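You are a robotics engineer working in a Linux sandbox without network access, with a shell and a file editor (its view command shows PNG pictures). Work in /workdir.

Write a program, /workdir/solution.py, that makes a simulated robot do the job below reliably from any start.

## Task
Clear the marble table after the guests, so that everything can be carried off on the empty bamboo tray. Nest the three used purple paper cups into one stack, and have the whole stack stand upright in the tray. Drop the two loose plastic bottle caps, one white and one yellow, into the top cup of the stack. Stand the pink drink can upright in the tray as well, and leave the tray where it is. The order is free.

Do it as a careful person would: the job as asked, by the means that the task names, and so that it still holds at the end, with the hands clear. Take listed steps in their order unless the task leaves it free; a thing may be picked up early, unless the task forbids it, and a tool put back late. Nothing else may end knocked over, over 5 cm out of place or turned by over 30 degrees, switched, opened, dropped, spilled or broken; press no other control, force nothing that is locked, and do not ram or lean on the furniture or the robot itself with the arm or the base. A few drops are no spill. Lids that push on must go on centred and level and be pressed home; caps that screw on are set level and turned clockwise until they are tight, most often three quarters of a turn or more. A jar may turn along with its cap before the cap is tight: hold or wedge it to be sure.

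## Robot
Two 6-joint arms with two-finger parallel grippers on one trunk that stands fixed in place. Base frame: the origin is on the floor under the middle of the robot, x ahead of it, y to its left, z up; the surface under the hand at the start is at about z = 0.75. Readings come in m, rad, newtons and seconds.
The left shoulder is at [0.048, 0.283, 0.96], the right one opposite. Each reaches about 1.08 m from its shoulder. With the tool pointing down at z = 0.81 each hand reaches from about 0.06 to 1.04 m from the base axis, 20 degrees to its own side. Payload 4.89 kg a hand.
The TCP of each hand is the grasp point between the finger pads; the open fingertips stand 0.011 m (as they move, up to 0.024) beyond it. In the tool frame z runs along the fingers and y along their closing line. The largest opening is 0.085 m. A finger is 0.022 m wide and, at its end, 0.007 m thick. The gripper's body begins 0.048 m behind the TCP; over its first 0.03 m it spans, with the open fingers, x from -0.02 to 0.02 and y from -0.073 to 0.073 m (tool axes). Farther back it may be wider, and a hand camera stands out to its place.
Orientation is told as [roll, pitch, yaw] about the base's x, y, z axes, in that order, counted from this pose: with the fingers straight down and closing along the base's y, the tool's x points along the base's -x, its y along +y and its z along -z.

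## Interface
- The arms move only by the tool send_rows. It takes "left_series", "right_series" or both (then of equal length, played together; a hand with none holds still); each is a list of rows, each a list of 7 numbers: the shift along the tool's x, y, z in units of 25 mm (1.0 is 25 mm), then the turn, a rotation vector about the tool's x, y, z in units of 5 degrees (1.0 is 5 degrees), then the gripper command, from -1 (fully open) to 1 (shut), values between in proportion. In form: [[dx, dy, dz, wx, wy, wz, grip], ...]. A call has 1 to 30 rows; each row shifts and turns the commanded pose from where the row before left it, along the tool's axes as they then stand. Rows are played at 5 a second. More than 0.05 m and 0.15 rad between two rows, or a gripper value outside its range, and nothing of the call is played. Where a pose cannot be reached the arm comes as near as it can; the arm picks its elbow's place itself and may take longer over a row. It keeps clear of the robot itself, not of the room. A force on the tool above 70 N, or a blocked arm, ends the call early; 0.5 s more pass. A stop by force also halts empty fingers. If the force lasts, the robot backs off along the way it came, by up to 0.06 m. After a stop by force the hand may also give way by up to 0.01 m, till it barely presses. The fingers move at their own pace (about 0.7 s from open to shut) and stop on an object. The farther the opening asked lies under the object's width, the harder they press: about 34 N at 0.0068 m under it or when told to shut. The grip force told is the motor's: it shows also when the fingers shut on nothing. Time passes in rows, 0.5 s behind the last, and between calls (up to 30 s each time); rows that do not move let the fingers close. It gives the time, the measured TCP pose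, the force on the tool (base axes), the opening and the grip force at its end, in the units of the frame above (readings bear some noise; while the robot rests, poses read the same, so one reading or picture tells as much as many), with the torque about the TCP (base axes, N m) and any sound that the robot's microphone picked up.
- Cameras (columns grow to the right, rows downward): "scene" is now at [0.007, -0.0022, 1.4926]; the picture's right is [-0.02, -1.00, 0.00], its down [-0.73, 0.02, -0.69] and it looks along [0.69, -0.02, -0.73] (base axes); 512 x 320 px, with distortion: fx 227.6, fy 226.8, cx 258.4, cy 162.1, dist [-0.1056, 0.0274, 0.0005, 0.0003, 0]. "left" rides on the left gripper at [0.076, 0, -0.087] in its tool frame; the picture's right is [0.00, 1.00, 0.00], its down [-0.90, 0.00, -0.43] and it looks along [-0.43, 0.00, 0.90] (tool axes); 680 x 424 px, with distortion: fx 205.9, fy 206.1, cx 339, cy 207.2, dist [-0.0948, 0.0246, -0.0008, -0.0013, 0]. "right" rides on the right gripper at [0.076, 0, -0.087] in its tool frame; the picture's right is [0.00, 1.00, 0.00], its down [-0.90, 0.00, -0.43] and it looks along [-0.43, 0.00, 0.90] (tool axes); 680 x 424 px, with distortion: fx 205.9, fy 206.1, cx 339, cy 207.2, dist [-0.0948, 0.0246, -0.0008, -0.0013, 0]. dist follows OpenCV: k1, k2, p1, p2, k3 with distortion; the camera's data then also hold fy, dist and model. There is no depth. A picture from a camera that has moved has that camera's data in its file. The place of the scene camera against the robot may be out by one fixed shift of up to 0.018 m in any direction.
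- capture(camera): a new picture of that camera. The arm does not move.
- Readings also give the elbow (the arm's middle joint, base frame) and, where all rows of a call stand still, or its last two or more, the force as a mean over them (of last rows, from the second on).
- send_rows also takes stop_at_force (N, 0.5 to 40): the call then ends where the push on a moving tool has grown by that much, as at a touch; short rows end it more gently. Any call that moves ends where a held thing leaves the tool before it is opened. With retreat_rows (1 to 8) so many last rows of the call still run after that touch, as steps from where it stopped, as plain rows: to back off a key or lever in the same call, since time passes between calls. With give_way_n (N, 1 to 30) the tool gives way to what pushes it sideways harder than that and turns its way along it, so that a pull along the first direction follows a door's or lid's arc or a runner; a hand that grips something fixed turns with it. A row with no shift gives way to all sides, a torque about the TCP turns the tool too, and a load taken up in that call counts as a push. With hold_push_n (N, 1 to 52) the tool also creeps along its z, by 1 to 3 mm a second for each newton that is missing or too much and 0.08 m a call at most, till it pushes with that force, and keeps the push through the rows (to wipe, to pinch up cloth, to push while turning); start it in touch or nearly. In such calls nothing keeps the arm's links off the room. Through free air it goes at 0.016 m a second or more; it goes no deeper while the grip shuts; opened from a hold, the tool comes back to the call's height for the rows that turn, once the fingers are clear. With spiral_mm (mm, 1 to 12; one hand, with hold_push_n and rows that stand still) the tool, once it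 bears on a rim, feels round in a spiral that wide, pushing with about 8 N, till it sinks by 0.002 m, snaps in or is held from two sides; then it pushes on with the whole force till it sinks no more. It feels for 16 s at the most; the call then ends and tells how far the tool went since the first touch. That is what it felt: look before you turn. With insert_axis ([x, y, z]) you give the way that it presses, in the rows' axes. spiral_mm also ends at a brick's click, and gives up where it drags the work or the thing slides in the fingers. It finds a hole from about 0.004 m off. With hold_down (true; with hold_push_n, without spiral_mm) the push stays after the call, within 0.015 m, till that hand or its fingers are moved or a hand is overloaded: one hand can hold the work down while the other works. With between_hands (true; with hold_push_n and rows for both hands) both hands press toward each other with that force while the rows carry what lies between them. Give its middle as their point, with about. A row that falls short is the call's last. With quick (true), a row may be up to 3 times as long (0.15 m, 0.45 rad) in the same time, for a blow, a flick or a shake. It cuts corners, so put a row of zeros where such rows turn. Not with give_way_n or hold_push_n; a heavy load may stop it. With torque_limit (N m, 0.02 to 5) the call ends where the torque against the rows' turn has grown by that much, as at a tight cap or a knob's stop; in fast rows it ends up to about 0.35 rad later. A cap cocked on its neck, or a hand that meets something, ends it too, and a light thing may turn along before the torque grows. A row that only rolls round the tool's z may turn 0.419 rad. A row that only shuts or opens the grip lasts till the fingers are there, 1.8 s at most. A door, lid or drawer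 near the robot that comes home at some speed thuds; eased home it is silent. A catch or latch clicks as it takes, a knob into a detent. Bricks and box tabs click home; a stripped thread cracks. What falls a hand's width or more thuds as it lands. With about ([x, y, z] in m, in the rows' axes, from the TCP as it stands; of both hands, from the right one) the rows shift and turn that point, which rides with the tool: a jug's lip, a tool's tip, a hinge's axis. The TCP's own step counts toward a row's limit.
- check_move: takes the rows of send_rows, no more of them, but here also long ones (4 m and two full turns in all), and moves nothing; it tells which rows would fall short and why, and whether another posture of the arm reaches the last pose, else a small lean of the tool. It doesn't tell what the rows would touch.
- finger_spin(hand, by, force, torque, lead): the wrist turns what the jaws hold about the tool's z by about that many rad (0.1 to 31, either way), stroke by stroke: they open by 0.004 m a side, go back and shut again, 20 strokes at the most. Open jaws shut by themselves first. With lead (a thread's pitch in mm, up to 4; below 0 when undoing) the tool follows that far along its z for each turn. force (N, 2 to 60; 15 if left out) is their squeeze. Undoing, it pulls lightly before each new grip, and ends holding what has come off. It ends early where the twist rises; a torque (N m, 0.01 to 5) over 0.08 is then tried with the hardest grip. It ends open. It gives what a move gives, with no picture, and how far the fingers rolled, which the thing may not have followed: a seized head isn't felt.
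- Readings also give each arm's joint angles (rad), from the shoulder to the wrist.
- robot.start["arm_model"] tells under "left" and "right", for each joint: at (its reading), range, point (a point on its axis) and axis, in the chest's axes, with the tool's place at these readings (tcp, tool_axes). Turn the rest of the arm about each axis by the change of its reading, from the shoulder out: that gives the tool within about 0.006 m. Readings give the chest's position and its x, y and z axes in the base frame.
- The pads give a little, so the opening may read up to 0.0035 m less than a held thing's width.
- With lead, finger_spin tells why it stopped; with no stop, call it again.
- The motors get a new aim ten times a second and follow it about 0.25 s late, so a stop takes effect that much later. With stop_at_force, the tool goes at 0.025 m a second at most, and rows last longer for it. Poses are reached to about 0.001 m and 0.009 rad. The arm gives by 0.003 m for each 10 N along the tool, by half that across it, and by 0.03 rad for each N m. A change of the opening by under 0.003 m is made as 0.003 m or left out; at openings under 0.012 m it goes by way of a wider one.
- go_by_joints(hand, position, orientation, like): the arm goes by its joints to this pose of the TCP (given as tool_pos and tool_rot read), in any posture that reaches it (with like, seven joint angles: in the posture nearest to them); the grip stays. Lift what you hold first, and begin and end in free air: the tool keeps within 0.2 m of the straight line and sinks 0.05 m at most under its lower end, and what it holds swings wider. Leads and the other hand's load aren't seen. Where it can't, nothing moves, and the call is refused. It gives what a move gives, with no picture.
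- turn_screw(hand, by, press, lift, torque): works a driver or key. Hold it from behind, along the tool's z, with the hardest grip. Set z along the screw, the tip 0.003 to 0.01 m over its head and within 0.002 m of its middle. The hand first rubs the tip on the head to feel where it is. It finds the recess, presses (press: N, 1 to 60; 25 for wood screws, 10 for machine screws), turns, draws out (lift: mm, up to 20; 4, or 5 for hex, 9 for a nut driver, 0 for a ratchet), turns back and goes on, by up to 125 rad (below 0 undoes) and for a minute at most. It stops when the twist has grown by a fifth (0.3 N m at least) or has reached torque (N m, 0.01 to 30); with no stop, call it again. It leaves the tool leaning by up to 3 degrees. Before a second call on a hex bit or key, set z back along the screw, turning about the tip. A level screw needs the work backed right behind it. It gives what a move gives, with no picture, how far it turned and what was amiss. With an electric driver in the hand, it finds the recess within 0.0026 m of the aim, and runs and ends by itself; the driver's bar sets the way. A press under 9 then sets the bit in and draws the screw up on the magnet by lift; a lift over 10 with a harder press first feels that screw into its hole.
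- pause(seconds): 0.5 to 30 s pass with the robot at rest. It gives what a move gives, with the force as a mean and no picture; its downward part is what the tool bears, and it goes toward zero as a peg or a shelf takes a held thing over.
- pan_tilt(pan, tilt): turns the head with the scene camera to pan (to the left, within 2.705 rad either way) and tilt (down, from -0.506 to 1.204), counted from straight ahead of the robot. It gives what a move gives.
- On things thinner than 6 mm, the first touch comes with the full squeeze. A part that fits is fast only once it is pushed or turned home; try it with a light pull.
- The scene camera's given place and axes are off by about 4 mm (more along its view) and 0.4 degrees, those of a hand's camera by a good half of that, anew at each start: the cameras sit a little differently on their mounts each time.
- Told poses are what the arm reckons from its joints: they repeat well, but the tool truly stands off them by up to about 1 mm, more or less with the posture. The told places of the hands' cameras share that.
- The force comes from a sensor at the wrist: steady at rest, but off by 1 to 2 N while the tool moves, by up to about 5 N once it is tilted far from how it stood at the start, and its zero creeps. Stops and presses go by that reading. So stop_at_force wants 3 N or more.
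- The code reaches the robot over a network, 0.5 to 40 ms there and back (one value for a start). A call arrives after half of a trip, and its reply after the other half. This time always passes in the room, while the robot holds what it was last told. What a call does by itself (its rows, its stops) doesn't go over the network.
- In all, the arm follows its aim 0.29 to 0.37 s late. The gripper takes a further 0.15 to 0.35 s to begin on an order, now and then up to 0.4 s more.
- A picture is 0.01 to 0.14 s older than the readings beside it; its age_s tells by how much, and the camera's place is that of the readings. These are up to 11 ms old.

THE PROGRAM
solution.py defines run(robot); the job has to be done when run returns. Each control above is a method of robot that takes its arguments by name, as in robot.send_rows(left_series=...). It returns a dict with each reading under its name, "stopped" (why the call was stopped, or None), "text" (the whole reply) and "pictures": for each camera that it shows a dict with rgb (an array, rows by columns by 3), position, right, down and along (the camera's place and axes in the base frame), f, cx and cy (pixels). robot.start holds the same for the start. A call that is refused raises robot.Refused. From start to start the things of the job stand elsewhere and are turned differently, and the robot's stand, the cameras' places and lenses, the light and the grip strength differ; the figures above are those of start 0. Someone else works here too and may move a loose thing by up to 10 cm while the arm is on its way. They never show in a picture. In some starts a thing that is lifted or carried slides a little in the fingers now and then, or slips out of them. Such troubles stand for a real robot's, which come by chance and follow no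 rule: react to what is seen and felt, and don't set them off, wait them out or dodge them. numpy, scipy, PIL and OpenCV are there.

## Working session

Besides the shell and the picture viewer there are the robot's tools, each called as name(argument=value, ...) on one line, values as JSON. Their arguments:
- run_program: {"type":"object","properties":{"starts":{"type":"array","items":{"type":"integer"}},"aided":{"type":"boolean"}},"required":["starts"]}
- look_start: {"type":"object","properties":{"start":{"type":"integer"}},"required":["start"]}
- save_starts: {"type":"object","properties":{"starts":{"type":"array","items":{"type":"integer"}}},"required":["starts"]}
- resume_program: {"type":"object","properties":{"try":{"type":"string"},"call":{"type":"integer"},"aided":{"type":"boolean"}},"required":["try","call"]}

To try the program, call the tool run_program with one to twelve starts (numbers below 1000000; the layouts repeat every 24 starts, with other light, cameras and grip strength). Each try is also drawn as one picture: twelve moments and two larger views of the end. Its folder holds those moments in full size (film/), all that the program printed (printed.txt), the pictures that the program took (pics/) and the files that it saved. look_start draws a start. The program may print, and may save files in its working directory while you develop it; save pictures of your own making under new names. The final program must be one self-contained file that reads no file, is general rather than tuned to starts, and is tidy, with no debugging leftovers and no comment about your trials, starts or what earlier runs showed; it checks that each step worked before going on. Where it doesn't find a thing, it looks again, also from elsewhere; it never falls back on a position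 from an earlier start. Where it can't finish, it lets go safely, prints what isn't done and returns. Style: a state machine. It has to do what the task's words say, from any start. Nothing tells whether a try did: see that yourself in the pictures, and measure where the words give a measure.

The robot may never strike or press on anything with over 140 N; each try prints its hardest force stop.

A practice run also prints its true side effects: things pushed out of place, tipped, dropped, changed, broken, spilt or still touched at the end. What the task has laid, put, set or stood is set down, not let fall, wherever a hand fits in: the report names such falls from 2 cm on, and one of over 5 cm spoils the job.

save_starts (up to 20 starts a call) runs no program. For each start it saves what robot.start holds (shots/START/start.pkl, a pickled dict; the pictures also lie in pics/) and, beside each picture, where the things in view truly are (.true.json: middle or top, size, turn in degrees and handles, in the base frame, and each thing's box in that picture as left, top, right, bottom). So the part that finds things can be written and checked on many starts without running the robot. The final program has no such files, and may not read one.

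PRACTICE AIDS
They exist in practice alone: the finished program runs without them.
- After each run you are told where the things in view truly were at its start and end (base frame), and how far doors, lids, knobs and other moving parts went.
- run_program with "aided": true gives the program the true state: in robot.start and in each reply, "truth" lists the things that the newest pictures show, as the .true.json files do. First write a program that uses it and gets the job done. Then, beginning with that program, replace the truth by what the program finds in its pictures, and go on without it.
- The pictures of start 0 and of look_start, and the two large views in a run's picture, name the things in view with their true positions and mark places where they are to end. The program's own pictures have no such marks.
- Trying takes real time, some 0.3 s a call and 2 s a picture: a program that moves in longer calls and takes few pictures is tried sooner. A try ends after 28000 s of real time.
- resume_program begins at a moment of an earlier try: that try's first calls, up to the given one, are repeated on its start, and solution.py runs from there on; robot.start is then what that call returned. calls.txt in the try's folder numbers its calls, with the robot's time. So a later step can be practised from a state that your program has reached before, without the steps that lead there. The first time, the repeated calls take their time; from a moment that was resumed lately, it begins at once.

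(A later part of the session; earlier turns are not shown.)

```bash
cd /workdir && wc -l src/*.py dev/*.py && cat build.sh && cat src/10_geometry.py src/20_arm.py src/30_hand.py
```

```text
   205 src/10_geometry.py
    89 src/20_arm.py
   105 src/30_hand.py
   307 src/40_plan.py
   341 src/50_outline.py
   188 src/55_finding.py
   398 src/60_job.py
    39 dev/base.py
    15 dev/crops.py
    28 dev/data.py
    30 dev/e1.py
    48 dev/e2.py
     7 dev/ed.py
    66 dev/eyes_truth.py
   166 dev/job_draft.py
    32 dev/lib.py
    25 dev/t_bias.py
    19 dev/t_caps.py
    27 dev/t_col.py
    29 dev/t_dims.py
    13 dev/t_f2.py
    32 dev/t_find.py
     8 dev/t_h2.py
    11 dev/t_h3.py
    29 dev/t_held.py
    15 dev/t_into.py
    16 dev/t_kin.py
     7 dev/t_mask.py
    26 dev/t_plan.py
    12 dev/t_v1.py
    60 dev/trace.py
    61 dev/vis.py
  2454 total
#!/bin/sh
# ./build.sh dev  -> with tracing;  ./build.sh -> final
cd /workdir
if [ "$1" = dev ]; then cat src/*.py dev/trace.py $2 > solution.py; else cat src/*.py > solution.py; fi
python -c "import ast;ast.parse(open('solution.py').read())"
import itertools
from dataclasses import dataclass, field, replace

import cv2
import numpy as np
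from scipy import ndimage
from scipy.optimize import least_squares
from scipy.spatial.transform import Rotation

HANDS = ("left", "right")
UP = np.array([0.0, 0.0, 1.0])
TOOL_DOWN = np.diag([-1.0, 1.0, -1.0])
FULL_GAP = 0.085

# Sizes of the things, in metres.
TABLE_Z = 0.75
CUP_HEIGHT, CUP_FOOT, CUP_MOUTH, CUP_RIM = 0.155, 0.0295, 0.044, 0.0465
NEST_PITCH = 0.0155
CAN_HEIGHT, CAN_RADIUS = 0.115, 0.033
CAP_HEIGHT, CAP_RADIUS = 0.015, 0.0205
TRAY_INNER, TRAY_WALL = np.array([0.126, 0.086]), 0.012
TRAY_FLOOR, TRAY_TOP = TABLE_Z + 0.006, TABLE_Z + 0.027


# --------------------------------------------------------------------------- geometry

def unit(v):
    return v / np.maximum(np.linalg.norm(v, axis=-1, keepdims=True), 1e-12)


def dot(a, b):
    return np.sum(a * b, axis=-1)


def cross(a, b):
    return a[..., [1, 2, 0]] * b[..., [2, 0, 1]] - a[..., [2, 0, 1]] * b[..., [1, 2, 0]]


def wrap(angle):
    return (angle + np.pi) % (2 * np.pi) - np.pi


def turn(axis, angle):
    """Rotation matrices about an axis, for one angle or an array of them."""
    vectors = np.asarray(angle, float)[..., None] * np.asarray(axis, float)
    return Rotation.from_rotvec(vectors.reshape(-1, 3)).as_matrix().reshape(vectors.shape + (3,))


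def shortest_turn(a, b):
    """The smallest rotation that takes the unit vector a to the unit vector b."""
    normal = np.cross(a, b)
    return turn(unit(normal), np.arctan2(np.linalg.norm(normal), a @ b))


def pose(position=(0, 0, 0), rotation=np.eye(3)):
    """Homogeneous transforms; leading axes broadcast."""
    position, rotation = np.asarray(position, float), np.asarray(rotation, float)
    out = np.zeros(np.broadcast_shapes(position.shape[:-1], rotation.shape[:-2]) + (4, 4))
    out[..., :3, :3], out[..., :3, 3], out[..., 3, 3] = rotation, position, 1.0
    return out


def shifted(poses, offset):
    return pose(offset) @ poses


def apply(transform, points):
    return points @ np.swapaxes(transform[..., :3, :3], -1, -2) + transform[..., None, :3, 3]


def tool_axes(heading=0.0, pitch=0.0, roll=0.0):
    """Tool pointing down, rolled about its x, pitched forward, then headed round the vertical."""
    return turn(UP, heading) @ turn((0, -1, 0), pitch) @ turn((1, 0, 0), roll) @ TOOL_DOWN


def blend(a, b, shares):
    """Poses on the straight way from a to b."""
    shares = np.asarray(shares, float)[:, None]
    twist = Rotation.from_matrix(b[:3, :3] @ a[:3, :3].T).as_rotvec()
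    return pose(a[:3, 3] + shares * (b[:3, 3] - a[:3, 3]),
                Rotation.from_rotvec(shares * twist).as_matrix() @ a[:3, :3])


def separation(a, b):
    """Distance and angle between poses."""
    cosine = (np.sum(a[..., :3, :3] * b[..., :3, :3], axis=(-1, -2)) - 1) / 2
    return np.linalg.norm(a[..., :3, 3] - b[..., :3, 3], axis=-1), np.arccos(np.clip(cosine, -1, 1))


def trace(corners, step=0.02, angle_step=0.1):
    """Closely spaced poses along straight ways through the corners, the first one included."""
    parts = [corners[0][None]]
    for a, b in zip(corners, corners[1:]):
        distance, angle = separation(a, b)
        count = int(max(distance / step, angle / angle_step)) + 1
        parts.append(blend(a, b, np.arange(1, count + 1) / count))
    return np.concatenate(parts)


def fingertip(gap):
    """How far the fingertips stand beyond the TCP at an opening."""
    return 0.011 + 0.057 * (np.sqrt(1 - (gap / 0.114 - 0.096) ** 2) - 0.760)


# --------------------------------------------------------------------------- things

@dataclass(eq=False)
class Thing:
    """A cup (or nest of cups), the can or a cap: a round body on an axis from its foot."""
    kind: str
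    foot: np.ndarray
    axis: np.ndarray = field(default_factory=UP.copy)
    extra: float = 0.0
    colour: str = ""

    @property
    def sort(self):
        return self.colour or self.kind

    @property
    def count(self):
        """Cups in the nest; `extra` is the height that the inner ones add."""
        return 1 + int(self.extra > 0.45 * NEST_PITCH) + int(self.extra > 1.43 * NEST_PITCH)

    @property
    def height(self):
        return {"cup": CUP_HEIGHT, "can": CAN_HEIGHT, "cap": CAP_HEIGHT}[self.kind] + self.extra

    @property
    def top(self):
        return self.foot + self.height * self.axis

    @property
    def middle(self):
        return self.foot + self.height / 2 * self.axis

    @property
    def upright(self):
        return self.axis[2] > 0.97

    def radius(self, level):
        if self.kind == "cup":
            return np.interp(level, (0, CUP_HEIGHT), (CUP_FOOT, CUP_RIM))
        return np.full(np.shape(level), CAN_RADIUS if self.kind == "can" else CAP_RADIUS)

    def moved(self, transform):
        return replace(self, foot=apply(transform, self.foot[None])[0], axis=transform[:3, :3] @ self.axis)

    def distance(self, points):
        offsets = points - self.foot
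        level = offsets @ self.axis
        aside = np.sqrt(np.maximum(dot(offsets, offsets) - level ** 2, 0)) - self.radius(level)
        return outside(aside, np.maximum(-level, level - self.height))

    def balls(self):
        """Rows of x, y, z, radius that cover the surface."""
        levels = np.linspace(0.004, self.height - 0.004, 2 + int(self.height / 0.04))
        points = [ring(self.foot + h * self.axis, self.axis, self.radius(h) - 0.003, 10) for h in levels]
        return np.pad(np.concatenate(points), ((0, 0), (0, 1)), constant_values=0.004)


@dataclass(eq=False)
class Tray:
    centre: np.ndarray
    yaw: float

    @property
    def frame(self):
        return pose((*self.centre, 0), turn(UP, self.yaw))

    @property
    def middle(self):
        return np.r_[self.centre, TRAY_FLOOR]

    def moved(self, transform):
        frame = transform @ self.frame
        return Tray(frame[:2, 3], np.arctan2(frame[1, 0], frame[0, 0]))

    def inside(self, points):
        """How far points are inside the walls, seen from above; negative outside."""
        local = (points[..., :2] - self.centre) @ turn(UP, self.yaw)[:2, :2]
        beyond = np.abs(local) - TRAY_INNER
        return -outside(beyond[..., 0], beyond[..., 1])

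    def distance(self, points):
        """Distance to the walls."""
        return outside(np.abs(self.inside(points) + TRAY_WALL / 2) - TRAY_WALL / 2, points[..., 2] - TRAY_TOP)


def outside(a, b):
    """Signed distance to the region where both a and b are negative."""
    return np.hypot(np.maximum(a, 0), np.maximum(b, 0)) + np.minimum(np.maximum(a, b), 0)


def across(axis):
    """Two unit vectors square to an axis and to each other."""
    first = unit(cross(axis, np.array([0.48, 0.64, 0.6])))
    return first, cross(axis, first)


def ring(centre, axis, radius, count):
    first, second = across(axis)
    angles = np.arange(count)[:, None] * 2 * np.pi / count
    return centre + radius * (np.cos(angles) * first + np.sin(angles) * second)


# --------------------------------------------------------------------------- arm model

def gripper_balls(gap):
    """Rows of x, y, z, radius in the tool frame that cover gripper, camera and the last wrist link."""
    tip, half = fingertip(gap), gap / 2
    balls = [(0, 0, z, 0.046) for z in (-0.265, -0.2, -0.15)]
    balls += [(0, 0, -0.105, 0.042), (0, 0, -0.07, 0.028), (0.045, 0, -0.11, 0.025), (0.078, 0, -0.1, 0.028)]
    for side in (-1, 1):
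        balls += [(x, side * (half + 0.004), tip - back, 0.006) for x in (-0.006, 0.006) for back in (0.006, 0.018)]
        balls += [(0, side * (half + 0.010), tip - 0.036, 0.016), (0, side * (half + 0.012), tip - 0.058, 0.021),
                  (0, side * 0.046, -0.078, 0.026)]
    return np.array(balls)


class Arm:
    """Closed-form kinematics of one arm, elbow up.

    The wrist has two postures. In the plain one the hand works from above. In the flipped one it
    points forward with wrist and camera above it, so that it can grip low from the side.
    """

    def __init__(self, name, start):
        model = start["arm_model"][name]
        used = [0, 1, 3, 4, 5, 6]
        points, axes = np.array(model["point"])[used], np.array(model["axis"])[used]
        self.name = name
        self.side = np.sign(axes[0, 2])
        self.base = points[0] + start["chest position"]
        self.limits = np.array(model["range"])[used]
        self.upper = np.linalg.norm(np.cross(points[2] - points[1], axes[1]))
        self.fore = np.linalg.norm(np.cross(points[3] - points[2], axes[1]))
        self.offset = abs((points[4] - points[0]) @ axes[1])
        self.wrist = abs((points[5] - points[4]) @ axes[4])
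        self.hand = abs((np.array(model["tcp"]) - points[4]) @ axes[5])

    def bearing(self, points):
        """Heading of the arm's plane when its wrist is over the points."""
        offsets = points - self.base
        distance = np.maximum(np.hypot(offsets[..., 0], offsets[..., 1]), self.offset)
        return np.arctan2(offsets[..., 1], offsets[..., 0]) - self.side * np.arcsin(self.offset / distance)

    def solve(self, poses, flipped=False):
        """Joint angles, the reach that is to spare, and balls that cover forearm and wrist."""
        x_axis, z_axis = poses[..., :3, 0], poses[..., :3, 2]
        centre = poses[..., :3, 3] - self.hand * z_axis
        bearing = self.bearing(centre)
        out = np.stack([np.cos(bearing), np.sin(bearing), np.zeros_like(bearing)], -1)
        inward = self.side * np.cross(UP, out)
        sign = -1.0 if flipped else 1.0
        swing = sign * np.arccos(np.clip(dot(inward, z_axis), -1, 1))
        lean = np.arctan2(-sign * dot(z_axis, out), -sign * z_axis[..., 2])
        link = np.cos(lean)[..., None] * out - np.sin(lean)[..., None] * UP
        knuckle = centre - self.wrist * link
        far, high = dot(knuckle - self.base, out), knuckle[..., 2] - self.base[2]
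        span = np.hypot(far, high)
        elbow = np.arccos(np.clip((span ** 2 - self.upper ** 2 - self.fore ** 2) / (2 * self.upper * self.fore), -1, 1))
        shoulder = np.arctan2(far, high) - np.arctan2(self.fore * np.sin(elbow), self.upper + self.fore * np.cos(elbow))
        centred = self.limits[3].mean()
        nod = centred + wrap(shoulder + elbow - lean - centred)
        roll = self.side * np.arctan2(dot(np.cross(x_axis, link), z_axis), -dot(link, x_axis))
        joints = np.stack([self.side * bearing, shoulder, elbow, nod, swing, roll], -1)

        elbow_at = self.base + self.upper * (np.sin(shoulder)[..., None] * out + np.cos(shoulder)[..., None] * UP)
        fore_end = knuckle - self.offset * inward
        centres = [elbow_at + share * (fore_end - elbow_at) for share in (0.4, 0.55, 0.7, 0.85)]
        centres += [fore_end - 0.015 * inward, fore_end + 0.06 * inward, knuckle - 0.02 * link, knuckle + 0.04 * link]
        centres = np.stack(centres, -2)
        balls = np.concatenate([centres, np.full(centres.shape[:-1] + (1,), 0.048)], -1)
        return joints, self.upper + self.fore - span, balls

    def forward(self, joints):
        """Tool poses for joint angles."""
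        base, shoulder, elbow, nod, swing, roll = np.moveaxis(joints, -1, 0)
        bearing = self.side * base
        out = np.stack([np.cos(bearing), np.sin(bearing), np.zeros_like(bearing)], -1)
        inward = self.side * np.cross(UP, out)

        def in_plane(angle):
            return np.sin(angle)[..., None] * out + np.cos(angle)[..., None] * UP

        lean = shoulder + elbow - nod
        link = in_plane(lean + np.pi / 2)
        z_axis = np.cos(swing)[..., None] * inward - np.sin(swing)[..., None] * in_plane(lean)
        x_axis = -np.cos(roll)[..., None] * link - np.sin(self.side * roll)[..., None] * np.cross(z_axis, link)
        position = (self.base + self.upper * in_plane(shoulder) + self.fore * in_plane(shoulder + elbow)
                    + self.offset * inward + self.wrist * link + self.hand * z_axis)
        return pose(position, np.stack([x_axis, np.cross(z_axis, x_axis), z_axis], -1))


# --------------------------------------------------------------------------- driving the robot

class Setback(Exception):
    """A step did not go as planned; the state machine looks again and carries on from there."""


class Hand:
    """One arm with its gripper. `readings` is shared by both hands and always holds the newest reply."""

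    def __init__(self, robot, name, readings):
        self.robot, self.name, self.readings = robot, name, readings
        self.arm = Arm(name, robot.start)
        self.aim = self.pose
        self.opening = FULL_GAP

    def read(self, key):
        return self.readings[f"{self.name}_{key}"]

    @property
    def pose(self):
        return pose(self.read("tool_pos"), Rotation.from_euler("xyz", self.read("tool_rot")).as_matrix() @ TOOL_DOWN)

    @property
    def joints(self):
        return np.array(self.read("joint angles"))[[0, 1, 3, 4, 5, 6]]

    @property
    def flipped(self):
        return bool(self.joints[4] < 0)

    @property
    def gap(self):
        return self.read("finger_gap")

    @property
    def holding(self):
        return self.gap > self.opening + 0.003

    @property
    def balls(self):
        return np.concatenate([place_balls(self.pose, gripper_balls(self.gap)), self.arm.solve(self.pose, self.flipped)[2]])

    def send(self, steps, **options):
        """Play relative poses; returns why the robot stopped early, or None."""
        grip = float(np.clip(1 - 2 * self.opening / FULL_GAP, -1, 1))
        for first in range(0, len(steps), 30):
            part = np.array(steps[first:first + 30])
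            turns = Rotation.from_matrix(part[:, :3, :3]).as_rotvec(degrees=True)
            rows = np.c_[part[:, :3, 3] / 0.025, turns / 5, np.full(len(part), grip)]
            reply = self.robot.send_rows(**{f"{self.name}_series": rows.tolist()}, **options)
            self.readings.update(reply)
            for step in part:
                self.aim = self.aim @ step
            distance, angle = separation(self.aim, self.pose)
            if reply["stopped"] or distance > 0.015 or angle > 0.1:
                self.aim = self.pose
                return reply["stopped"] or "the arm fell short"
        return None

    def rows_along(self, legs, speed):
        """Relative poses that ease in and out of each leg: a pose to go straight to, or a path."""
        poses = [self.aim]
        for leg in legs:
            path = np.concatenate([poses[-1][None], np.reshape(leg, (-1, 4, 4))])
            distance, angle = separation(path[:-1], path[1:])
            progress = np.r_[0, np.cumsum(np.maximum(distance / (0.2 * speed), angle / 0.11) + 1e-9)]
            count = int(progress[-1]) + (3 if progress[-1] > 0.5 else 1)
            pace = np.minimum(np.minimum(np.arange(1, count + 1), np.arange(count, 0, -1)), 3)
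            for place in np.interp(np.cumsum(pace) / pace.sum() * progress[-1], progress, np.arange(len(path))):
                index = min(int(place), len(path) - 2)
                poses.append(blend(path[index], path[index + 1], [place - index])[0])
        return [np.linalg.inv(a) @ b for a, b in zip(poses, poses[1:])]

    def move(self, *legs, speed=0.18):
        stopped = self.send(self.rows_along(legs, speed))
        if stopped:
            raise Setback(f"the {self.name} arm stopped: {stopped}")

    def feel(self, goal, speed, force=4.0):
        """Creep toward a pose; returns whether something was touched on the way."""
        count = int(separation(self.aim, goal)[0] / (0.2 * speed)) + 1
        poses = blend(self.aim, goal, np.arange(count + 1) / count)
        stopped = self.send([np.linalg.inv(a) @ b for a, b in zip(poses, poses[1:])], stop_at_force=force)
        if stopped and "force" not in stopped:
            raise Setback(f"the {self.name} arm stopped: {stopped}")
        return bool(stopped)

    def set_gap(self, opening):
        self.opening = opening
        self.send([np.eye(4)])

    def go_by_joints(self, goal, flipped):
        joints = self.arm.solve(goal, flipped)[0]
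        angles = Rotation.from_matrix(goal[:3, :3] @ TOOL_DOWN).as_euler("xyz")
        try:
            reply = self.robot.go_by_joints(hand=self.name, position=goal[:3, 3].tolist(), orientation=angles.tolist(),
                                            like=np.insert(joints, 2, 0.0).tolist())
        except self.robot.Refused as refusal:
            raise Setback(f"the {self.name} arm cannot change its posture: {refusal}")
        self.readings.update(reply)
        self.aim = self.pose
        if reply["stopped"] or self.flipped != flipped:
            raise Setback(f"the {self.name} arm did not reach its new posture")
```

```bash
cd /workdir && cat src/40_plan.py
```

```text
# --------------------------------------------------------------------------- planning

SPINS = np.radians(np.arange(0, 360, 15))
PLENTY = 0.03
ENOUGH = 0.003
PINCH_DEPTH = 0.027
CARRY_HEIGHT = 0.048


@dataclass(eq=False)
class Grip:
    """A way to hold a thing: the tool's pose in the thing's frame, and the way back in the tool's frame."""
    hold: np.ndarray
    back: np.ndarray
    opening: float
    width: float
    flipped: bool = False
    cost: float = 0.0

    @property
    def clear(self):
        return self.hold @ pose(self.back)

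    @property
    def bite(self):
        """How far the fingertips reach down a cup's wall from its rim."""
        tips = np.array([(x, 0, fingertip(self.width)) for x in (-0.011, 0.011)])
        return CUP_HEIGHT - apply(self.hold, tips)[:, 2].min()


@dataclass(eq=False)
class Goal:
    """Where a thing is to be let go, from how far above it gets there, and what it goes into."""
    thing: Thing
    hover: float
    room: float = PLENTY
    into: Thing = None


def frames(thing, spins):
    """Frames with z along the thing's axis, spun about it."""
    if thing.axis[2] > 0.9:
        axes = shortest_turn(UP, thing.axis)
    else:
        level = unit(np.cross(UP, thing.axis))
        axes = np.stack([np.cross(level, thing.axis), level, thing.axis], -1)
    return pose(thing.foot, axes @ turn(UP, spins))


def rim_grips(pitches):
    """One finger inside the cup and one outside, both lying along its sloping wall."""
    grips = []
    for side, pitch in itertools.product((-1, 1), np.radians(pitches)):
        axes = turn((1, 0, 0), side * np.radians(8)) @ tool_axes(0, pitch)
        depth = (PINCH_DEPTH - 0.011 * abs(np.sin(pitch))) / np.cos(pitch)
        position = (0, -side * CUP_MOUTH, CUP_HEIGHT) - axes[:, 2] * (fingertip(0.005) - depth)
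        back = -0.055 * tool_axes(0, pitch)[:, 2] @ axes
        grips.append(Grip(pose(position, axes), back, 0.034, 0.0055, cost=0.03 * abs(pitch)))
    return grips


def side_grips():
    """Round the lowest cup of a stack, where it is narrow enough for the fingers."""
    grips = []
    for pitch, level, width, cost in ((82, 0.058, 0.0712, 0.0), (88, 0.068, 0.073, 0.004)):
        axes = tool_axes(0, np.radians(pitch)) @ turn(UP, np.pi)
        grips.append(Grip(pose((-0.002, 0, level), axes), -0.075 * UP, FULL_GAP, width, True, cost))
    return grips


def can_grips():
    return [Grip(pose((0, 0, level), tool_axes(0, np.radians(pitch))), -0.07 * UP, FULL_GAP, 0.0655, cost=cost)
            for pitch, level, cost in ((55, 0.086, 0.0), (35, 0.088, 0.004))]


def cap_grips():
    grips = []
    for pitch in np.radians((0, 25)):
        axes = tool_axes(0, pitch)
        tips = (0, 0, 0.0025 + 0.011 * np.sin(pitch)) + 0.003 * np.sin(pitch) * axes[:, 2] * (1, 0, 0)
        position = tips - fingertip(2 * CAP_RADIUS) * axes[:, 2]
        grips.append(Grip(pose(position, axes), 0.045 * UP @ axes, 0.068, 0.0405, cost=0.03 * pitch))
    return grips


def grips_for(thing):
    if thing.kind != "cup":
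        return can_grips() if thing.kind == "can" else cap_grips()
    return side_grips() if thing.count > 1 else rim_grips((0,) if thing.upright else (-40, 40))


def place_balls(poses, balls):
    centres = apply(poses, balls[:, :3])
    return np.concatenate([centres, np.broadcast_to(balls[:, 3:], centres.shape[:-1] + (1,))], -1)


def clearance(balls, obstacles):
    gaps = [np.min(obstacle.distance(balls[..., :3]) - balls[..., 3], axis=-1) for obstacle in obstacles]
    return np.min(gaps + [np.full(balls.shape[:-2], PLENTY)], axis=0)


def margin(arm, poses, flipped, gap, obstacles, load=None):
    """How much room each pose leaves, in metres: to the end of reach and joints, the table and obstacles."""
    joints, spare, arm_balls = arm.solve(poses, flipped)
    balls = np.concatenate([place_balls(poses, gripper_balls(gap)), arm_balls], -2)
    heights = balls[..., 2] - balls[..., 3] - TABLE_Z
    angles = np.min([np.min(joints - arm.limits[:, 0], -1), np.min(arm.limits[:, 1] - joints, -1) - 0.05,
                     np.abs(np.sin(joints[..., 4])) - 0.4, 2.65 - joints[..., 2], joints[..., 1] + 0.7], 0)
    return np.min([2 * (spare - 0.003), 0.1 * angles, clearance(balls, obstacles),
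                   np.min(heights + np.where(balls[..., 3] < 0.01, PLENTY, 0), -1),
                   np.min(balls[..., :-8, 0] - balls[..., :-8, 3], -1) - 0.12,
                   clearance(place_balls(poses, load), obstacles) if load is not None else spare + PLENTY], 0)


def path_margin(arm, path, flipped, gap, obstacles, load=None):
    """The least margin along a path; a tight start is allowed as long as it gets no tighter."""
    if np.abs(np.diff(arm.solve(path, flipped)[0], axis=0)).max() > 0.6:
        return -1.0
    margins = margin(arm, path, flipped, gap, obstacles, load)
    margins[:np.argmax(np.diff(margins) < -0.001) if (np.diff(margins) < -0.001).any() else -1] = PLENTY
    return margins.min()


def others(obstacles, *left_out):
    return [obstacle for obstacle in obstacles if obstacle not in left_out]


def pick_margins(arm, thing, grip, obstacles):
    held = frames(thing, SPINS)
    before = held @ grip.clear
    poses = np.stack([held @ grip.hold, before, shifted(before, 0.08 * UP), shifted(held @ grip.hold, 0.05 * UP)])
    margins = margin(arm, poses, grip.flipped, grip.opening, others(obstacles, thing)).min(0)
    if thing.kind != "cap" and not thing.upright:
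        margins[np.abs(poses[0, :, 2, 1]) > 0.2] = -1.0
    return margins


def release_poses(grip, goals):
    """Tool poses at, above and withdrawn from each goal, for all spins: (3, goals, spins, 4, 4)."""
    held = np.stack([frames(goal.thing, SPINS) for goal in goals])
    hover = np.array([goal.hover for goal in goals])[:, None, None] * UP
    return np.stack([held @ grip.hold, shifted(held @ grip.hold, hover), held @ grip.clear])


def release_margins(arm, grip, goals, obstacles):
    around = others(obstacles, *(goal.into for goal in goals))
    margins = margin(arm, release_poses(grip, goals), grip.flipped, grip.opening, around).min(0)
    rooms = np.array([goal.room for goal in goals])[:, None]
    return np.minimum(margins, rooms) + 0.1 * (margins + rooms - 2 * PLENTY)


def carry_route(arm, grip, thing, first, last, obstacles):
    """Legs from one frame of the held thing to another, as low over the table as is clear."""
    load = thing.moved(np.linalg.inv(grip.hold) @ np.linalg.inv(first)).balls()
    way = (last - first)[:3, 3] * (1, 1, 0)
    inland = np.mean([obstacle.middle for obstacle in obstacles], axis=0)
    lowest = max(TABLE_Z + (CARRY_HEIGHT if thing.axis[2] > 0.9 else 0.11), first[2, 3])
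    best = (-np.inf, None)
    for rise, detour in itertools.product((0, 0.1, 0.17), (0, 0.1, -0.1, 0.2, -0.2)):
        level = lowest + rise
        corners = list(blend(first, last, (0, 0.5, 1, 1)))
        corners[1][:3, 3] += detour * np.cross(UP, unit(way))
        if last[2, 3] > level + 0.02 and np.linalg.norm(way) > 0.1:
            corners[2][:2, 3] += (0.125 * unit((corners[1 if detour else 0] - last)[:3, 3] * (1, 1, 0)))[:2]
        if not detour:
            corners[1] = blend(corners[0], corners[2], [0.5])[0]
        for corner in corners[:3]:
            corner[2, 3] = level
        corners[3] = corners[2].copy()
        corners[3][2, 3] = max(level, last[2, 3])
        legs = [[first, corners[0]], corners[:3], corners[2:], [corners[3], last]]
        legs = [trace(leg) for leg in legs if max(separation(leg[0], leg[-1])) > 0.001]
        room = path_margin(arm, np.concatenate([[first], *legs, [last]]) @ grip.hold, grip.flipped, grip.width, obstacles, load)
        outward = detour * np.cross(UP, unit(way)) @ (corners[1][:3, 3] - inland) > 0
        score = min(room, 0.02) - 0.05 * rise - 0.03 * abs(detour) - 0.003 * outward
        if room > ENOUGH and score > best[0]:
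            best = (score, legs)
            if room > 0.02 and not outward:
                break
    return best[1]


def free_route(hand, goal, obstacles):
    """A path for the empty hand: up as far as needed, across by the joints, and down to the goal."""
    arm, flipped, best = hand.arm, hand.flipped, (-np.inf, None)
    for rise, fall in sorted(itertools.product((0, 0.08, 0.16, 0.28), repeat=2), key=sum):
        first, last = shifted(hand.aim, rise * UP), shifted(goal, fall * UP)
        (start, end), spare, _ = arm.solve(np.stack([first, last]), flipped)
        if spare.min() < 0:
            continue
        middle = arm.forward(np.linspace(start, end, 2 + int(np.abs(end - start).max() / 0.04)))
        legs = [trace([hand.aim, first])] * (rise > 0) + [middle] + [trace([last, goal])] * (fall > 0)
        room = path_margin(arm, np.concatenate(legs), flipped, FULL_GAP, obstacles)
        if room > best[0] + 0.002:
            best = (room, legs)
        if room > PLENTY - 0.002:
            break
    if best[0] < -0.01:
        raise Setback(f"the {hand.name} hand has no clear way")
    return best[1]


def joint_travel(a, b):
    return np.abs(a - b).max(-1)


def plan_release(arm, grip, thing, first, goals, obstacles):
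    """Goal and route for a thing that is held at the frame `first`; the route ends above the goal."""
    if not goals:
        return None
    margins = release_margins(arm, grip, goals, obstacles)
    joints = arm.solve(release_poses(grip, goals)[1], grip.flipped)[0]
    scores = margins - 0.003 * joint_travel(joints, arm.solve(first @ grip.hold, grip.flipped)[0])
    for index in np.argsort(-scores, axis=None)[:12]:
        which, spin = np.unravel_index(index, scores.shape)
        if margins[which, spin] < 0:
            break
        goal = goals[which]
        last = shifted(frames(goal.thing, SPINS[spin]), goal.hover * UP)
        route = carry_route(arm, grip, thing, first, last, obstacles)
        if route is not None:
            return goal, route
    return None


def plan_pick(hands, thing, goals_for, obstacles, luck):
    """Hand, grip and spin of the roomiest way to bring a thing to a goal. `luck` varies it after setbacks."""
    options = []
    rest = others(obstacles, thing)
    for grip in grips_for(thing):
        goals = goals_for(grip)
        for hand in hands:
            picks = pick_margins(hand.arm, thing, grip, obstacles)
            if not goals or picks.max() < ENOUGH:
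                continue
            release = release_margins(hand.arm, grip, goals, rest).max()
            joints = hand.arm.solve(frames(thing, SPINS) @ grip.hold, grip.flipped)[0]
            effort = 0.002 * (np.abs(joints[:, 5]) + 2 * np.abs(np.cos(joints[:, 4])) + 2 * np.abs(joints[:, 0]))
            scores = np.minimum(picks, release) + 0.1 * picks - effort - grip.cost + luck(len(SPINS))
            options += [(scores[i], hand, grip, SPINS[i], goals) for i in np.argsort(-scores)[:5] if min(picks[i], release) > 0]
    for _, hand, grip, spin, goals in sorted(options, key=lambda option: -option[0])[:10]:
        if plan_release(hand.arm, grip, thing, frames(thing, spin), goals, rest):
            return hand, grip, spin
    return None


def nest_goals(stack, grip):
    """A cup is let go in a stack when the outer fingertip is just above the stack's rim."""
    sunk = CUP_HEIGHT - max(grip.bite + 0.0025, NEST_PITCH + 0.005)
    return [Goal(Thing("cup", stack.top - sunk * UP), sunk + 0.035, into=stack)]


def drop_goals(stack):
    """A cap is let go just over the stack's mouth, leaning where the arm needs that to reach."""
    goals = []
    for lean, heading in [(0, 0)] + list(itertools.product((0.45, 0.8), (-0.5, 0.5))):
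        axis = -tool_axes(heading, lean)[:, 2]
        cap = Thing("cap", stack.top + (0.008 + 0.02 * lean) * UP, axis)
        goals.append(Goal(cap, 0.02, PLENTY - 0.015 * lean, stack))
    return goals


def standing_goals(thing, feet, hover, rooms, obstacles):
    neighbours = [obstacle for obstacle in others(obstacles, thing) if isinstance(obstacle, Thing)]
    goals = []
    for foot, room in zip(feet, rooms):
        there = replace(thing, foot=foot, axis=UP)
        goals.append(Goal(there, hover, min(room, clearance(there.balls(), neighbours))))
    return [goal for goal in goals if goal.room > 0.006]


def tray_goals(thing, tray, obstacles):
    """Places on the tray's floor, each with its room to the walls and to what stands there."""
    feet = apply(tray.frame, np.mgrid[-0.09:0.091:0.01, -0.05:0.051:0.01, TRAY_FLOOR:1].reshape(3, -1).T)
    hover = TABLE_Z + CARRY_HEIGHT - TRAY_FLOOR
    return standing_goals(thing, feet, hover, tray.inside(feet) - thing.radius(0.02), obstacles)


def table_goals(thing, places, tray, obstacles):
    """Free ones among places that are known to be on the table, the earlier ones preferred."""
    feet = np.array([(*place[:2], TABLE_Z) for place in places])
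    rooms = np.minimum(np.abs(tray.inside(feet)) - TRAY_WALL - thing.radius(0.02), np.linspace(PLENTY, 0.015, len(feet)))
    feet[tray.inside(feet) > 0, 2] = TRAY_FLOOR
    return standing_goals(thing, feet, 0.025, rooms, obstacles)


def leave_room(goals, hands, stack, tray, obstacles):
    """Lower the room of the can's goals to what they leave for bringing the stack in afterwards."""
    spots = tray_goals(stack, tray, [])
    cup_balls = np.stack([spot.thing.balls() for spot in spots])
    margins, balls = [], []
    for hand, grip in itertools.product(hands, side_grips()):
        pick = pick_margins(hand.arm, stack, grip, [tray]).max()
        scores = np.minimum(release_margins(hand.arm, grip, spots, [tray]), pick) - grip.cost
        poses = release_poses(grip, spots)
        for which, spin in itertools.chain(*(zip(range(len(spots)), np.argsort(-scores)[:, k]) for k in range(2))):
            if scores[which, spin] > 0:
                margins.append(scores[which, spin])
                gripper = place_balls(poses[::2, which, spin], gripper_balls(FULL_GAP)).reshape(-1, 4)
                balls.append(np.concatenate([gripper, cup_balls[which]]))
    if not margins:
        return goals
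    margins, balls = np.array(margins), np.array(balls)
    return [replace(goal, room=min(goal.room, np.minimum(margins, clearance(balls, [goal.thing])).max()))
            for goal in goals]
```

```bash
cd /workdir && cat src/50_outline.py
```

```text
# --------------------------------------------------------------------------- outlines

# Kinds of edge: weights on the step in red, green and blue from outside to inside, and on its size.
# They are scaled so that a clear edge answers with about 1 once the marble reads mid grey.
MARBLE_GREY = 90.0
LIGHT = np.array([1, 1, 1, 0]) / 110
PURPLE = np.array([0.5, -1, 0.5, 0]) / 7
PINK = np.array([1, -1.5, 0.5, 0]) / 16
YELLOW = np.array([0.5, 0.5, -1, 0]) / 35
CHANGE = np.array([0, 0, 0, 1]) / 45

RIM_ROLL = 0.0015
GOLD_BANDS = (0.1288, 0.1345)


@dataclass
class Outline:
    """Points where edges should be seen, the way out of the thing there, and the kind of edge."""
    points: np.ndarray
    outward: np.ndarray
    kinds: np.ndarray
    shown: np.ndarray

    @staticmethod
    def join(parts):
        spread = [(points, outward, np.broadcast_to(kind, (len(points), 4)), np.broadcast_to(shown, len(points)))
                  for points, outward, kind, shown in parts]
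        return Outline(*map(np.concatenate, zip(*spread)))


class Circle:
    """A circle round a thing's axis, as seen from the eye."""

    def __init__(self, thing, level, radius, eye, count, taper=0.0):
        radial = ring(0, thing.axis, 1, count)
        self.points = thing.foot + level * thing.axis + radius * radial
        sight = unit(eye - self.points)
        self.above = sight @ thing.axis
        self.facing = dot(sight, radial) - taper * self.above
        self.upward = unit(cross(sight, cross(thing.axis, radial)))
        self.outward = -np.sign(self.above)[:, None] * self.upward


def flanks(thing, levels, radii, eye, count):
    """The two lines where a conical wall turns away from the eye, and whether there are any."""
    taper = (radii[1] - radii[0]) / (levels[1] - levels[0])
    offset = eye - thing.foot
    along = offset @ thing.axis
    toward = offset - along * thing.axis
    cosine = (radii[0] + (along - levels[0]) * taper) / max(np.linalg.norm(toward), 1e-6)
    limited = np.clip(cosine, -1, 1)
    sides = np.repeat([[-1.0], [1.0]], count, axis=0)
    radial = limited * unit(toward) + sides * np.sqrt(1 - limited ** 2) * cross(thing.axis, unit(toward))
    points = (thing.foot + np.tile(np.linspace(*levels, count), 2)[:, None] * thing.axis
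              + np.tile(np.linspace(*radii, count), 2)[:, None] * radial)
    return points, radial, abs(cosine) < 0.9


def cup_outline(cup, eye):
    def past_rims(points):
        clear = np.ones(len(points), bool)
        for level in (CUP_HEIGHT, cup.height):
            centre = cup.foot + level * cup.axis
            share = ((centre - points) @ cup.axis) / ((eye - points) @ cup.axis + 1e-9)
            crossing = points + share[:, None] * (eye - points)
            clear &= (share < 0) | (share > 1) | (np.linalg.norm(crossing - centre, axis=1) > CUP_RIM + 0.003)
        return clear

    taper = (CUP_MOUTH - CUP_FOOT) / CUP_HEIGHT
    top = Circle(cup, cup.height - RIM_ROLL, CUP_RIM - RIM_ROLL, eye, 48)
    from_above = top.above > 0.08
    apart = (cup.count == 1) | (top.facing < 0.05) | (top.facing > 0.5)
    parts = [(top.points + RIM_ROLL * top.outward, top.outward, LIGHT, from_above & apart),
             (top.points + RIM_ROLL * top.upward, top.upward, LIGHT, (top.above < -0.08) & (top.facing > 0.15))]
    low = Circle(cup, CUP_HEIGHT - RIM_ROLL, CUP_RIM - RIM_ROLL, eye, 40)
    parts.append((low.points - RIM_ROLL * low.upward, -low.upward, LIGHT,
                  (low.facing > 0.15) & ((cup.count > 1) | ~from_above.any())))
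    points, outward, shown = flanks(cup, (0.008, 0.14), np.array([0.008, 0.14]) * taper + CUP_FOOT, eye, 12)
    parts.append((points, outward, PURPLE, shown & past_rims(points)))
    foot = Circle(cup, 0.001, CUP_FOOT, eye, 20, taper)
    parts.append((foot.points, foot.outward, PURPLE, (foot.facing * foot.above > 0.03) & past_rims(foot.points)))
    close = np.linalg.norm(eye - cup.top) < 0.16
    for level, side in zip(GOLD_BANDS, (-1, 1)):
        band = Circle(cup, level, CUP_FOOT + level * taper, eye, 32, taper)
        parts.append((band.points, side * band.upward, 2 * YELLOW, close & (band.facing > 0.45) & past_rims(band.points)))
    return Outline.join(parts)


def can_outline(can, eye):
    points, outward, shown = flanks(can, (0.012, 0.098), (CAN_RADIUS, CAN_RADIUS), eye, 12)
    foot = Circle(can, 0.011, CAN_RADIUS, eye, 24)
    shoulder = Circle(can, 0.102, CAN_RADIUS - 0.0005, eye, 32)
    neck = Circle(can, 0.111, 0.028, eye, 32)
    return Outline.join([
        (points, outward, 0.6 * PINK + CHANGE, shown),
        (foot.points, foot.outward, PINK, foot.facing * foot.above > 0.05),
        (shoulder.points, shoulder.outward, PINK, (shoulder.above > 0.5) & (np.abs(shoulder.facing) < 0.35)),
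        (neck.points, neck.upward, PINK, (neck.facing > -0.25 * neck.above ** 2) & (neck.above > -0.3))])


def cap_outline(cap, eye):
    top, foot = (Circle(cap, level, CAP_RADIUS - 0.001, eye, 28) for level in (CAP_HEIGHT, 0.001))
    if cap.colour == "white":
        return Outline.join([(top.points, top.outward, 1.3 * LIGHT, True)])
    return Outline.join([(top.points, top.outward, YELLOW, top.facing < 0.1),
                         (foot.points, foot.outward, YELLOW, foot.facing > 0.1)])


def tray_outline(tray):
    parts = []
    shares = np.linspace(-0.92, 0.92, 18)[:, None]
    half = np.r_[TRAY_INNER + TRAY_WALL, 0]
    for way in np.array([(1.0, 0, 0), (-1, 0, 0), (0, 1, 0), (0, -1, 0)]):
        points = apply(tray.frame, (way + shares * cross(UP, way)) * half + TRAY_TOP * UP)
        parts.append((points, np.tile(tray.frame[:3, :3] @ way, (len(points), 1)), 0.6 * YELLOW + 0.5 * LIGHT, True))
    return Outline.join(parts)


def outline_of(model, eye):
    if isinstance(model, Tray):
        return tray_outline(model)
    return {"cup": cup_outline, "can": can_outline, "cap": cap_outline}[model.kind](model, eye)


# --------------------------------------------------------------------------- pictures

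def lookup(image, pixels):
    """Bilinear samples of an image at an array of pixels of any shape."""
    flat = pixels.reshape(-1, 2).astype(np.float32)
    padded = np.pad(flat, ((0, -len(flat) % 512), (0, 0))).reshape(-1, 512, 2)
    values = cv2.remap(image, padded, None, cv2.INTER_LINEAR, borderMode=cv2.BORDER_REPLICATE)
    return values.reshape(-1, *image.shape[2:])[:len(flat)].reshape(pixels.shape[:-1] + image.shape[2:])


@dataclass(eq=False)
class View:
    """One picture with its camera. `mount` corrects the camera's told pose; `hidden` masks the gripper."""
    name: str
    rgb: np.ndarray
    told: np.ndarray
    focal: np.ndarray
    centre: np.ndarray
    dist: np.ndarray
    hidden: np.ndarray
    mount: np.ndarray

    def __post_init__(self):
        self.camera = self.told @ nudge(self.mount, np.eye(4))
        self.eye = self.camera[:3, 3]

    def project(self, points):
        local = (points - self.eye) @ self.camera[:3, :3]
        x, y = np.moveaxis(np.clip(local[..., :2] / np.maximum(local[..., 2:], 1e-3), -3, 3), -1, 0)
        k1, k2, p1, p2, k3 = self.dist
        r2 = x * x + y * y
        gain = 1 + r2 * (k1 + r2 * (k2 + r2 * k3))
        return self.centre + self.focal * np.stack([x * gain + 2 * p1 * x * y + p2 * (r2 + 2 * x * x),
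                                                    y * gain + p1 * (r2 + 2 * y * y) + 2 * p2 * x * y], -1)

    def shows(self, pixels):
        return lookup(self.hidden, pixels) == 0

    def hide_gripper(self, tool, gap):
        tip, half = fingertip(gap), gap / 2
        pad = [*itertools.product((-0.011, 0.011), (half, half + 0.007), (tip, tip - 0.04))]
        links = [*itertools.product((-0.014, 0.014), (half, half + 0.016), (tip - 0.043,)),
                 *itertools.product((-0.016, 0.016), (half + 0.024,), (tip - 0.062,)),
                 *itertools.product((-0.018, 0.018), (0.008, 0.066), (-0.072,))]
        palm = [*itertools.product((-0.02, 0.02), (-0.02, 0.02), (-0.055,)),
                *itertools.product((-0.03, 0.03), (-0.04, 0.04), (-0.076,))]
        for corners, side in itertools.product((pad, links, palm), (-1, 1)):
            pixels = self.project(apply(tool, np.array(corners) * (1, side, 1)))
            hull = cv2.convexHull(np.round(pixels).astype(np.int32))
            cv2.fillConvexPoly(self.hidden, hull, 255)
            cv2.polylines(self.hidden, [hull], True, 255, 11)

    def hide_balls(self, balls):
        depths = (balls[:, :3] - self.eye) @ self.camera[:3, 2]
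        for pixel, radius, depth in zip(self.project(balls[:, :3]), balls[:, 3], depths):
            if depth > 0.15:
                cv2.circle(self.hidden, np.round(pixel).astype(int).tolist(), int(self.focal[0] * radius / depth) + 2, 255, -1)


def make_view(name, picture, mount):
    axes = Rotation.from_matrix(np.stack([picture[key] for key in ("right", "down", "along")], -1)).as_matrix()
    rgb = cv2.GaussianBlur(np.asarray(picture["rgb"], np.float32), (0, 0), 0.6)
    hidden = np.pad(np.zeros(np.array(rgb.shape[:2]) - 6, np.uint8), 3, constant_values=255)
    return View(name, rgb, pose(picture["position"], axes), np.array([picture["f"], picture.get("fy", picture["f"])]),
                np.array([picture["cx"], picture["cy"]]), np.array(picture.get("dist", np.zeros(5))), hidden, mount)


# --------------------------------------------------------------------------- fitting outlines to pictures

def edge_answer(view, pixels, step, kinds):
    change = lookup(view.rgb, pixels - step) - lookup(view.rgb, pixels + step)
    return dot(change, kinds[..., :3]) + kinds[..., 3] * np.linalg.norm(change, axis=-1)


def visible(model, view, blockers=()):
    """The outline, and which of its points the view shows past the gripper and other things."""
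    outline = outline_of(model, view.eye)
    shown = outline.shown & view.shows(view.project(outline.points))
    rays = outline.points[:, None] + unit(view.eye - outline.points)[:, None] * np.arange(0.006, 0.4, 0.012)[:, None]
    for blocker in blockers:
        shown &= blocker.distance(rays).min(1) > 0.002
    return outline, shown


class Edges:
    """The best edge in the picture near each visible point of an outline."""

    def __init__(self, model, view, reach, blockers=()):
        outline, self.shown = visible(model, view, blockers)
        points, kinds = outline.points[self.shown], outline.kinds[self.shown]
        pixels = view.project(points)
        away = view.project(points + 0.001 * outline.outward[self.shown]) - pixels
        self.normals = unit(away)
        self.reach = np.clip(reach * view.focal[0] / np.linalg.norm(points - view.eye, axis=1), 2.0, 40.0)
        shares = np.linspace(-1, 1, 41)
        line = pixels[:, None] + (self.reach[:, None] * shares)[..., None] * self.normals[:, None]
        step = np.maximum(self.reach / 20, 1.2)[:, None, None] * self.normals[:, None]
        answers = edge_answer(view, line, step, kinds[:, None]) * view.shows(line) if len(line) else np.zeros((0, 41))
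        best = np.argmax(np.sqrt(np.maximum(answers, 0)) * (1 - 0.3 * shares ** 2), axis=1)
        self.strength = np.clip(answers[np.arange(len(best)), best], 0, 1) * (np.abs(shares[best]) < 1)
        self.miss = shares[best]
        self.found = pixels + (self.reach * self.miss)[:, None] * self.normals

    def residuals(self, model, view):
        pixels = view.project(outline_of(model, view.eye).points[self.shown])
        return dot(pixels - self.found, self.normals)


def fit(build, spread, reaches, blockers=lambda index: ()):
    """Parameters, each about zero with the given spread, for which the (model, view) pairs of `build` agree best."""
    spread = np.asarray(spread, float)
    values = np.zeros(len(spread))
    for reach in reaches:
        pairs = build(values * spread)
        edges = [Edges(model, view, reach, blockers(i)) for i, (model, view) in enumerate(pairs)]
        used = [i for i, edge in enumerate(edges) if edge.shown.any()]
        if not used:
            break

        def residuals(candidate):
            trial = build(candidate * spread)
            return np.concatenate([edges[i].residuals(*trial[i]) for i in used])

        base = residuals(values)
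        slopes = np.stack([(residuals(values + nudge) - base) / 0.01 for nudge in 0.01 * np.eye(len(values))], 1)
        strength, width = (np.concatenate([getattr(edges[i], key) for i in used]) for key in ("strength", "reach"))
        change = np.zeros(len(values))
        for tolerance in (1.0, 0.5, 0.3, 0.25):
            weights = 0.3 * strength ** 2 / (1 + ((base + slopes @ change) / (tolerance * width)) ** 2) ** 2
            change = -np.linalg.solve(slopes.T * weights @ slopes + np.eye(len(values)), slopes.T * weights @ base + values)
        values = values + change
    return values * spread


def support(model, views, blockers=(), reach=0.004):
    """The share of the visible outline that has a clear edge close by; little to see counts against it."""
    edges = [Edges(model, view, reach, blockers) for view in views]
    votes = np.concatenate([edge.strength * (1 - edge.miss ** 2) for edge in edges])
    return votes.sum() / (len(votes) + 4)


def lattice(reach, step, first=(1, 0, 0), second=(0, 1, 0)):
    """Shifts that fill a square, level unless two other directions are given."""
    offsets = np.arange(-reach, reach + 1e-9, step)
    return np.array(list(itertools.product(offsets, offsets))) @ np.array([first, second])


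def scan(models, views, shifts, width):
    """Try the models at all shifts and return each at its best one, the best first."""
    ranked = []
    for model in models:
        total, seen = np.zeros(len(shifts)), np.full(len(shifts), 10.0)
        for view in views:
            outline = outline_of(model, view.eye)
            points, outward, kinds = (part[outline.shown][::2] for part in (outline.points, outline.outward, outline.kinds))
            if len(points):
                pixels = view.project(points + shifts[:, None])
                away = view.project(points + width * outward) - view.project(points)
                shown = view.shows(pixels)
                answers = edge_answer(view, pixels, away + 0.7 * unit(away), kinds)
                total += np.sum(np.clip(answers, -0.3, 1) * shown, axis=1)
                seen += shown.sum(1)
        best = np.argmax(total / seen)
        ranked.append((total[best] / seen[best], model.moved(pose(shifts[best]))))
    return [model for _, model in sorted(ranked, key=lambda entry: -entry[0])]


def nudge(values, frame):
    """The transform that shifts and turns by six values, given in a frame."""
    return frame @ pose(values[:3], Rotation.from_rotvec(values[3:]).as_matrix()) @ np.linalg.inv(frame)


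def nudged(model, x, y, spin=0.0):
    """The model shifted over the table and turned about the vertical through its middle."""
    return model.moved(nudge((x, y, 0, 0, 0, spin), pose(model.middle)))


def settle(model, views, blockers=(), reaches=(0.008, 0.005, 0.003, 0.003)):
    """Fit something that rests on the table or the tray."""
    nested = getattr(model, "count", 1) > 1

    def candidate(values):
        moved = nudged(model, *values[:3])
        return replace(moved, extra=model.extra + values[3]) if nested else moved

    spread = (0.02, 0.02, 0.2, 0.003)[:3 + nested]
    return candidate(fit(lambda values: list(itertools.product([candidate(values)], views)), spread, reaches,
                         lambda index: blockers))


def loosen(thing, views, frame, spread, blockers=(), reaches=(0.006, 0.004, 0.003, 0.002, 0.002)):
    """Fit a thing that may have shifted and tilted in any way; the spread holds along the frame's axes."""
    values = fit(lambda values: list(itertools.product([thing.moved(nudge(values, frame))], views)), spread, reaches,
                 lambda index: blockers)
    return thing.moved(nudge(values, frame))


def settle_held(thing, views, tool, gap, widely):
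    """Fit a thing that may have slid or swung between the pads; returns it with its support."""
    by_rim = thing.kind == "cup" and thing.count == 1
    tip = tool @ pose((0, 0, fingertip(gap) - 0.003))
    start, reach = thing, 0.027
    rolls, pitches = (-0.2, 0, 0.2) if by_rim else (0,), np.arange(-0.6, 0.61, 0.12)
    if widely and by_rim:
        to_tip = tip[:3, 3] - thing.top
        start = thing.moved(pose(to_tip - CUP_RIM * unit(to_tip - (to_tip @ thing.axis) * thing.axis)))
        rolls, pitches, reach = np.arange(-1.65, 1.66, 0.15), np.arange(-0.6, 0.61, 0.3), 0.009
    elif widely:
        pitches, reach = np.arange(-1.5, 1.51, 0.1), 0.045
    swung = [start.moved(nudge((0, 0, 0, roll, pitch, 0), tip)) for roll in rolls for pitch in pitches]
    slid = scan(swung, views, lattice(reach, 0.003, tool[:3, 0], tool[:3, 2]), 0.0025)
    spread = (0.005, 0.003, 0.005, 0.1, 0.1, 0.06) if by_rim else (0.005, 0.0015, 0.005, 0.03, 0.06, 0.03)
    guesses = [loosen(model, views, tip, spread) for model in [thing] + slid[:3 + 3 * widely]]
    supports = np.array([support(guess, views, reach=0.002) for guess in guesses])
    supports[0] += 0.04
    return guesses[np.argmax(supports)], supports.max()
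```

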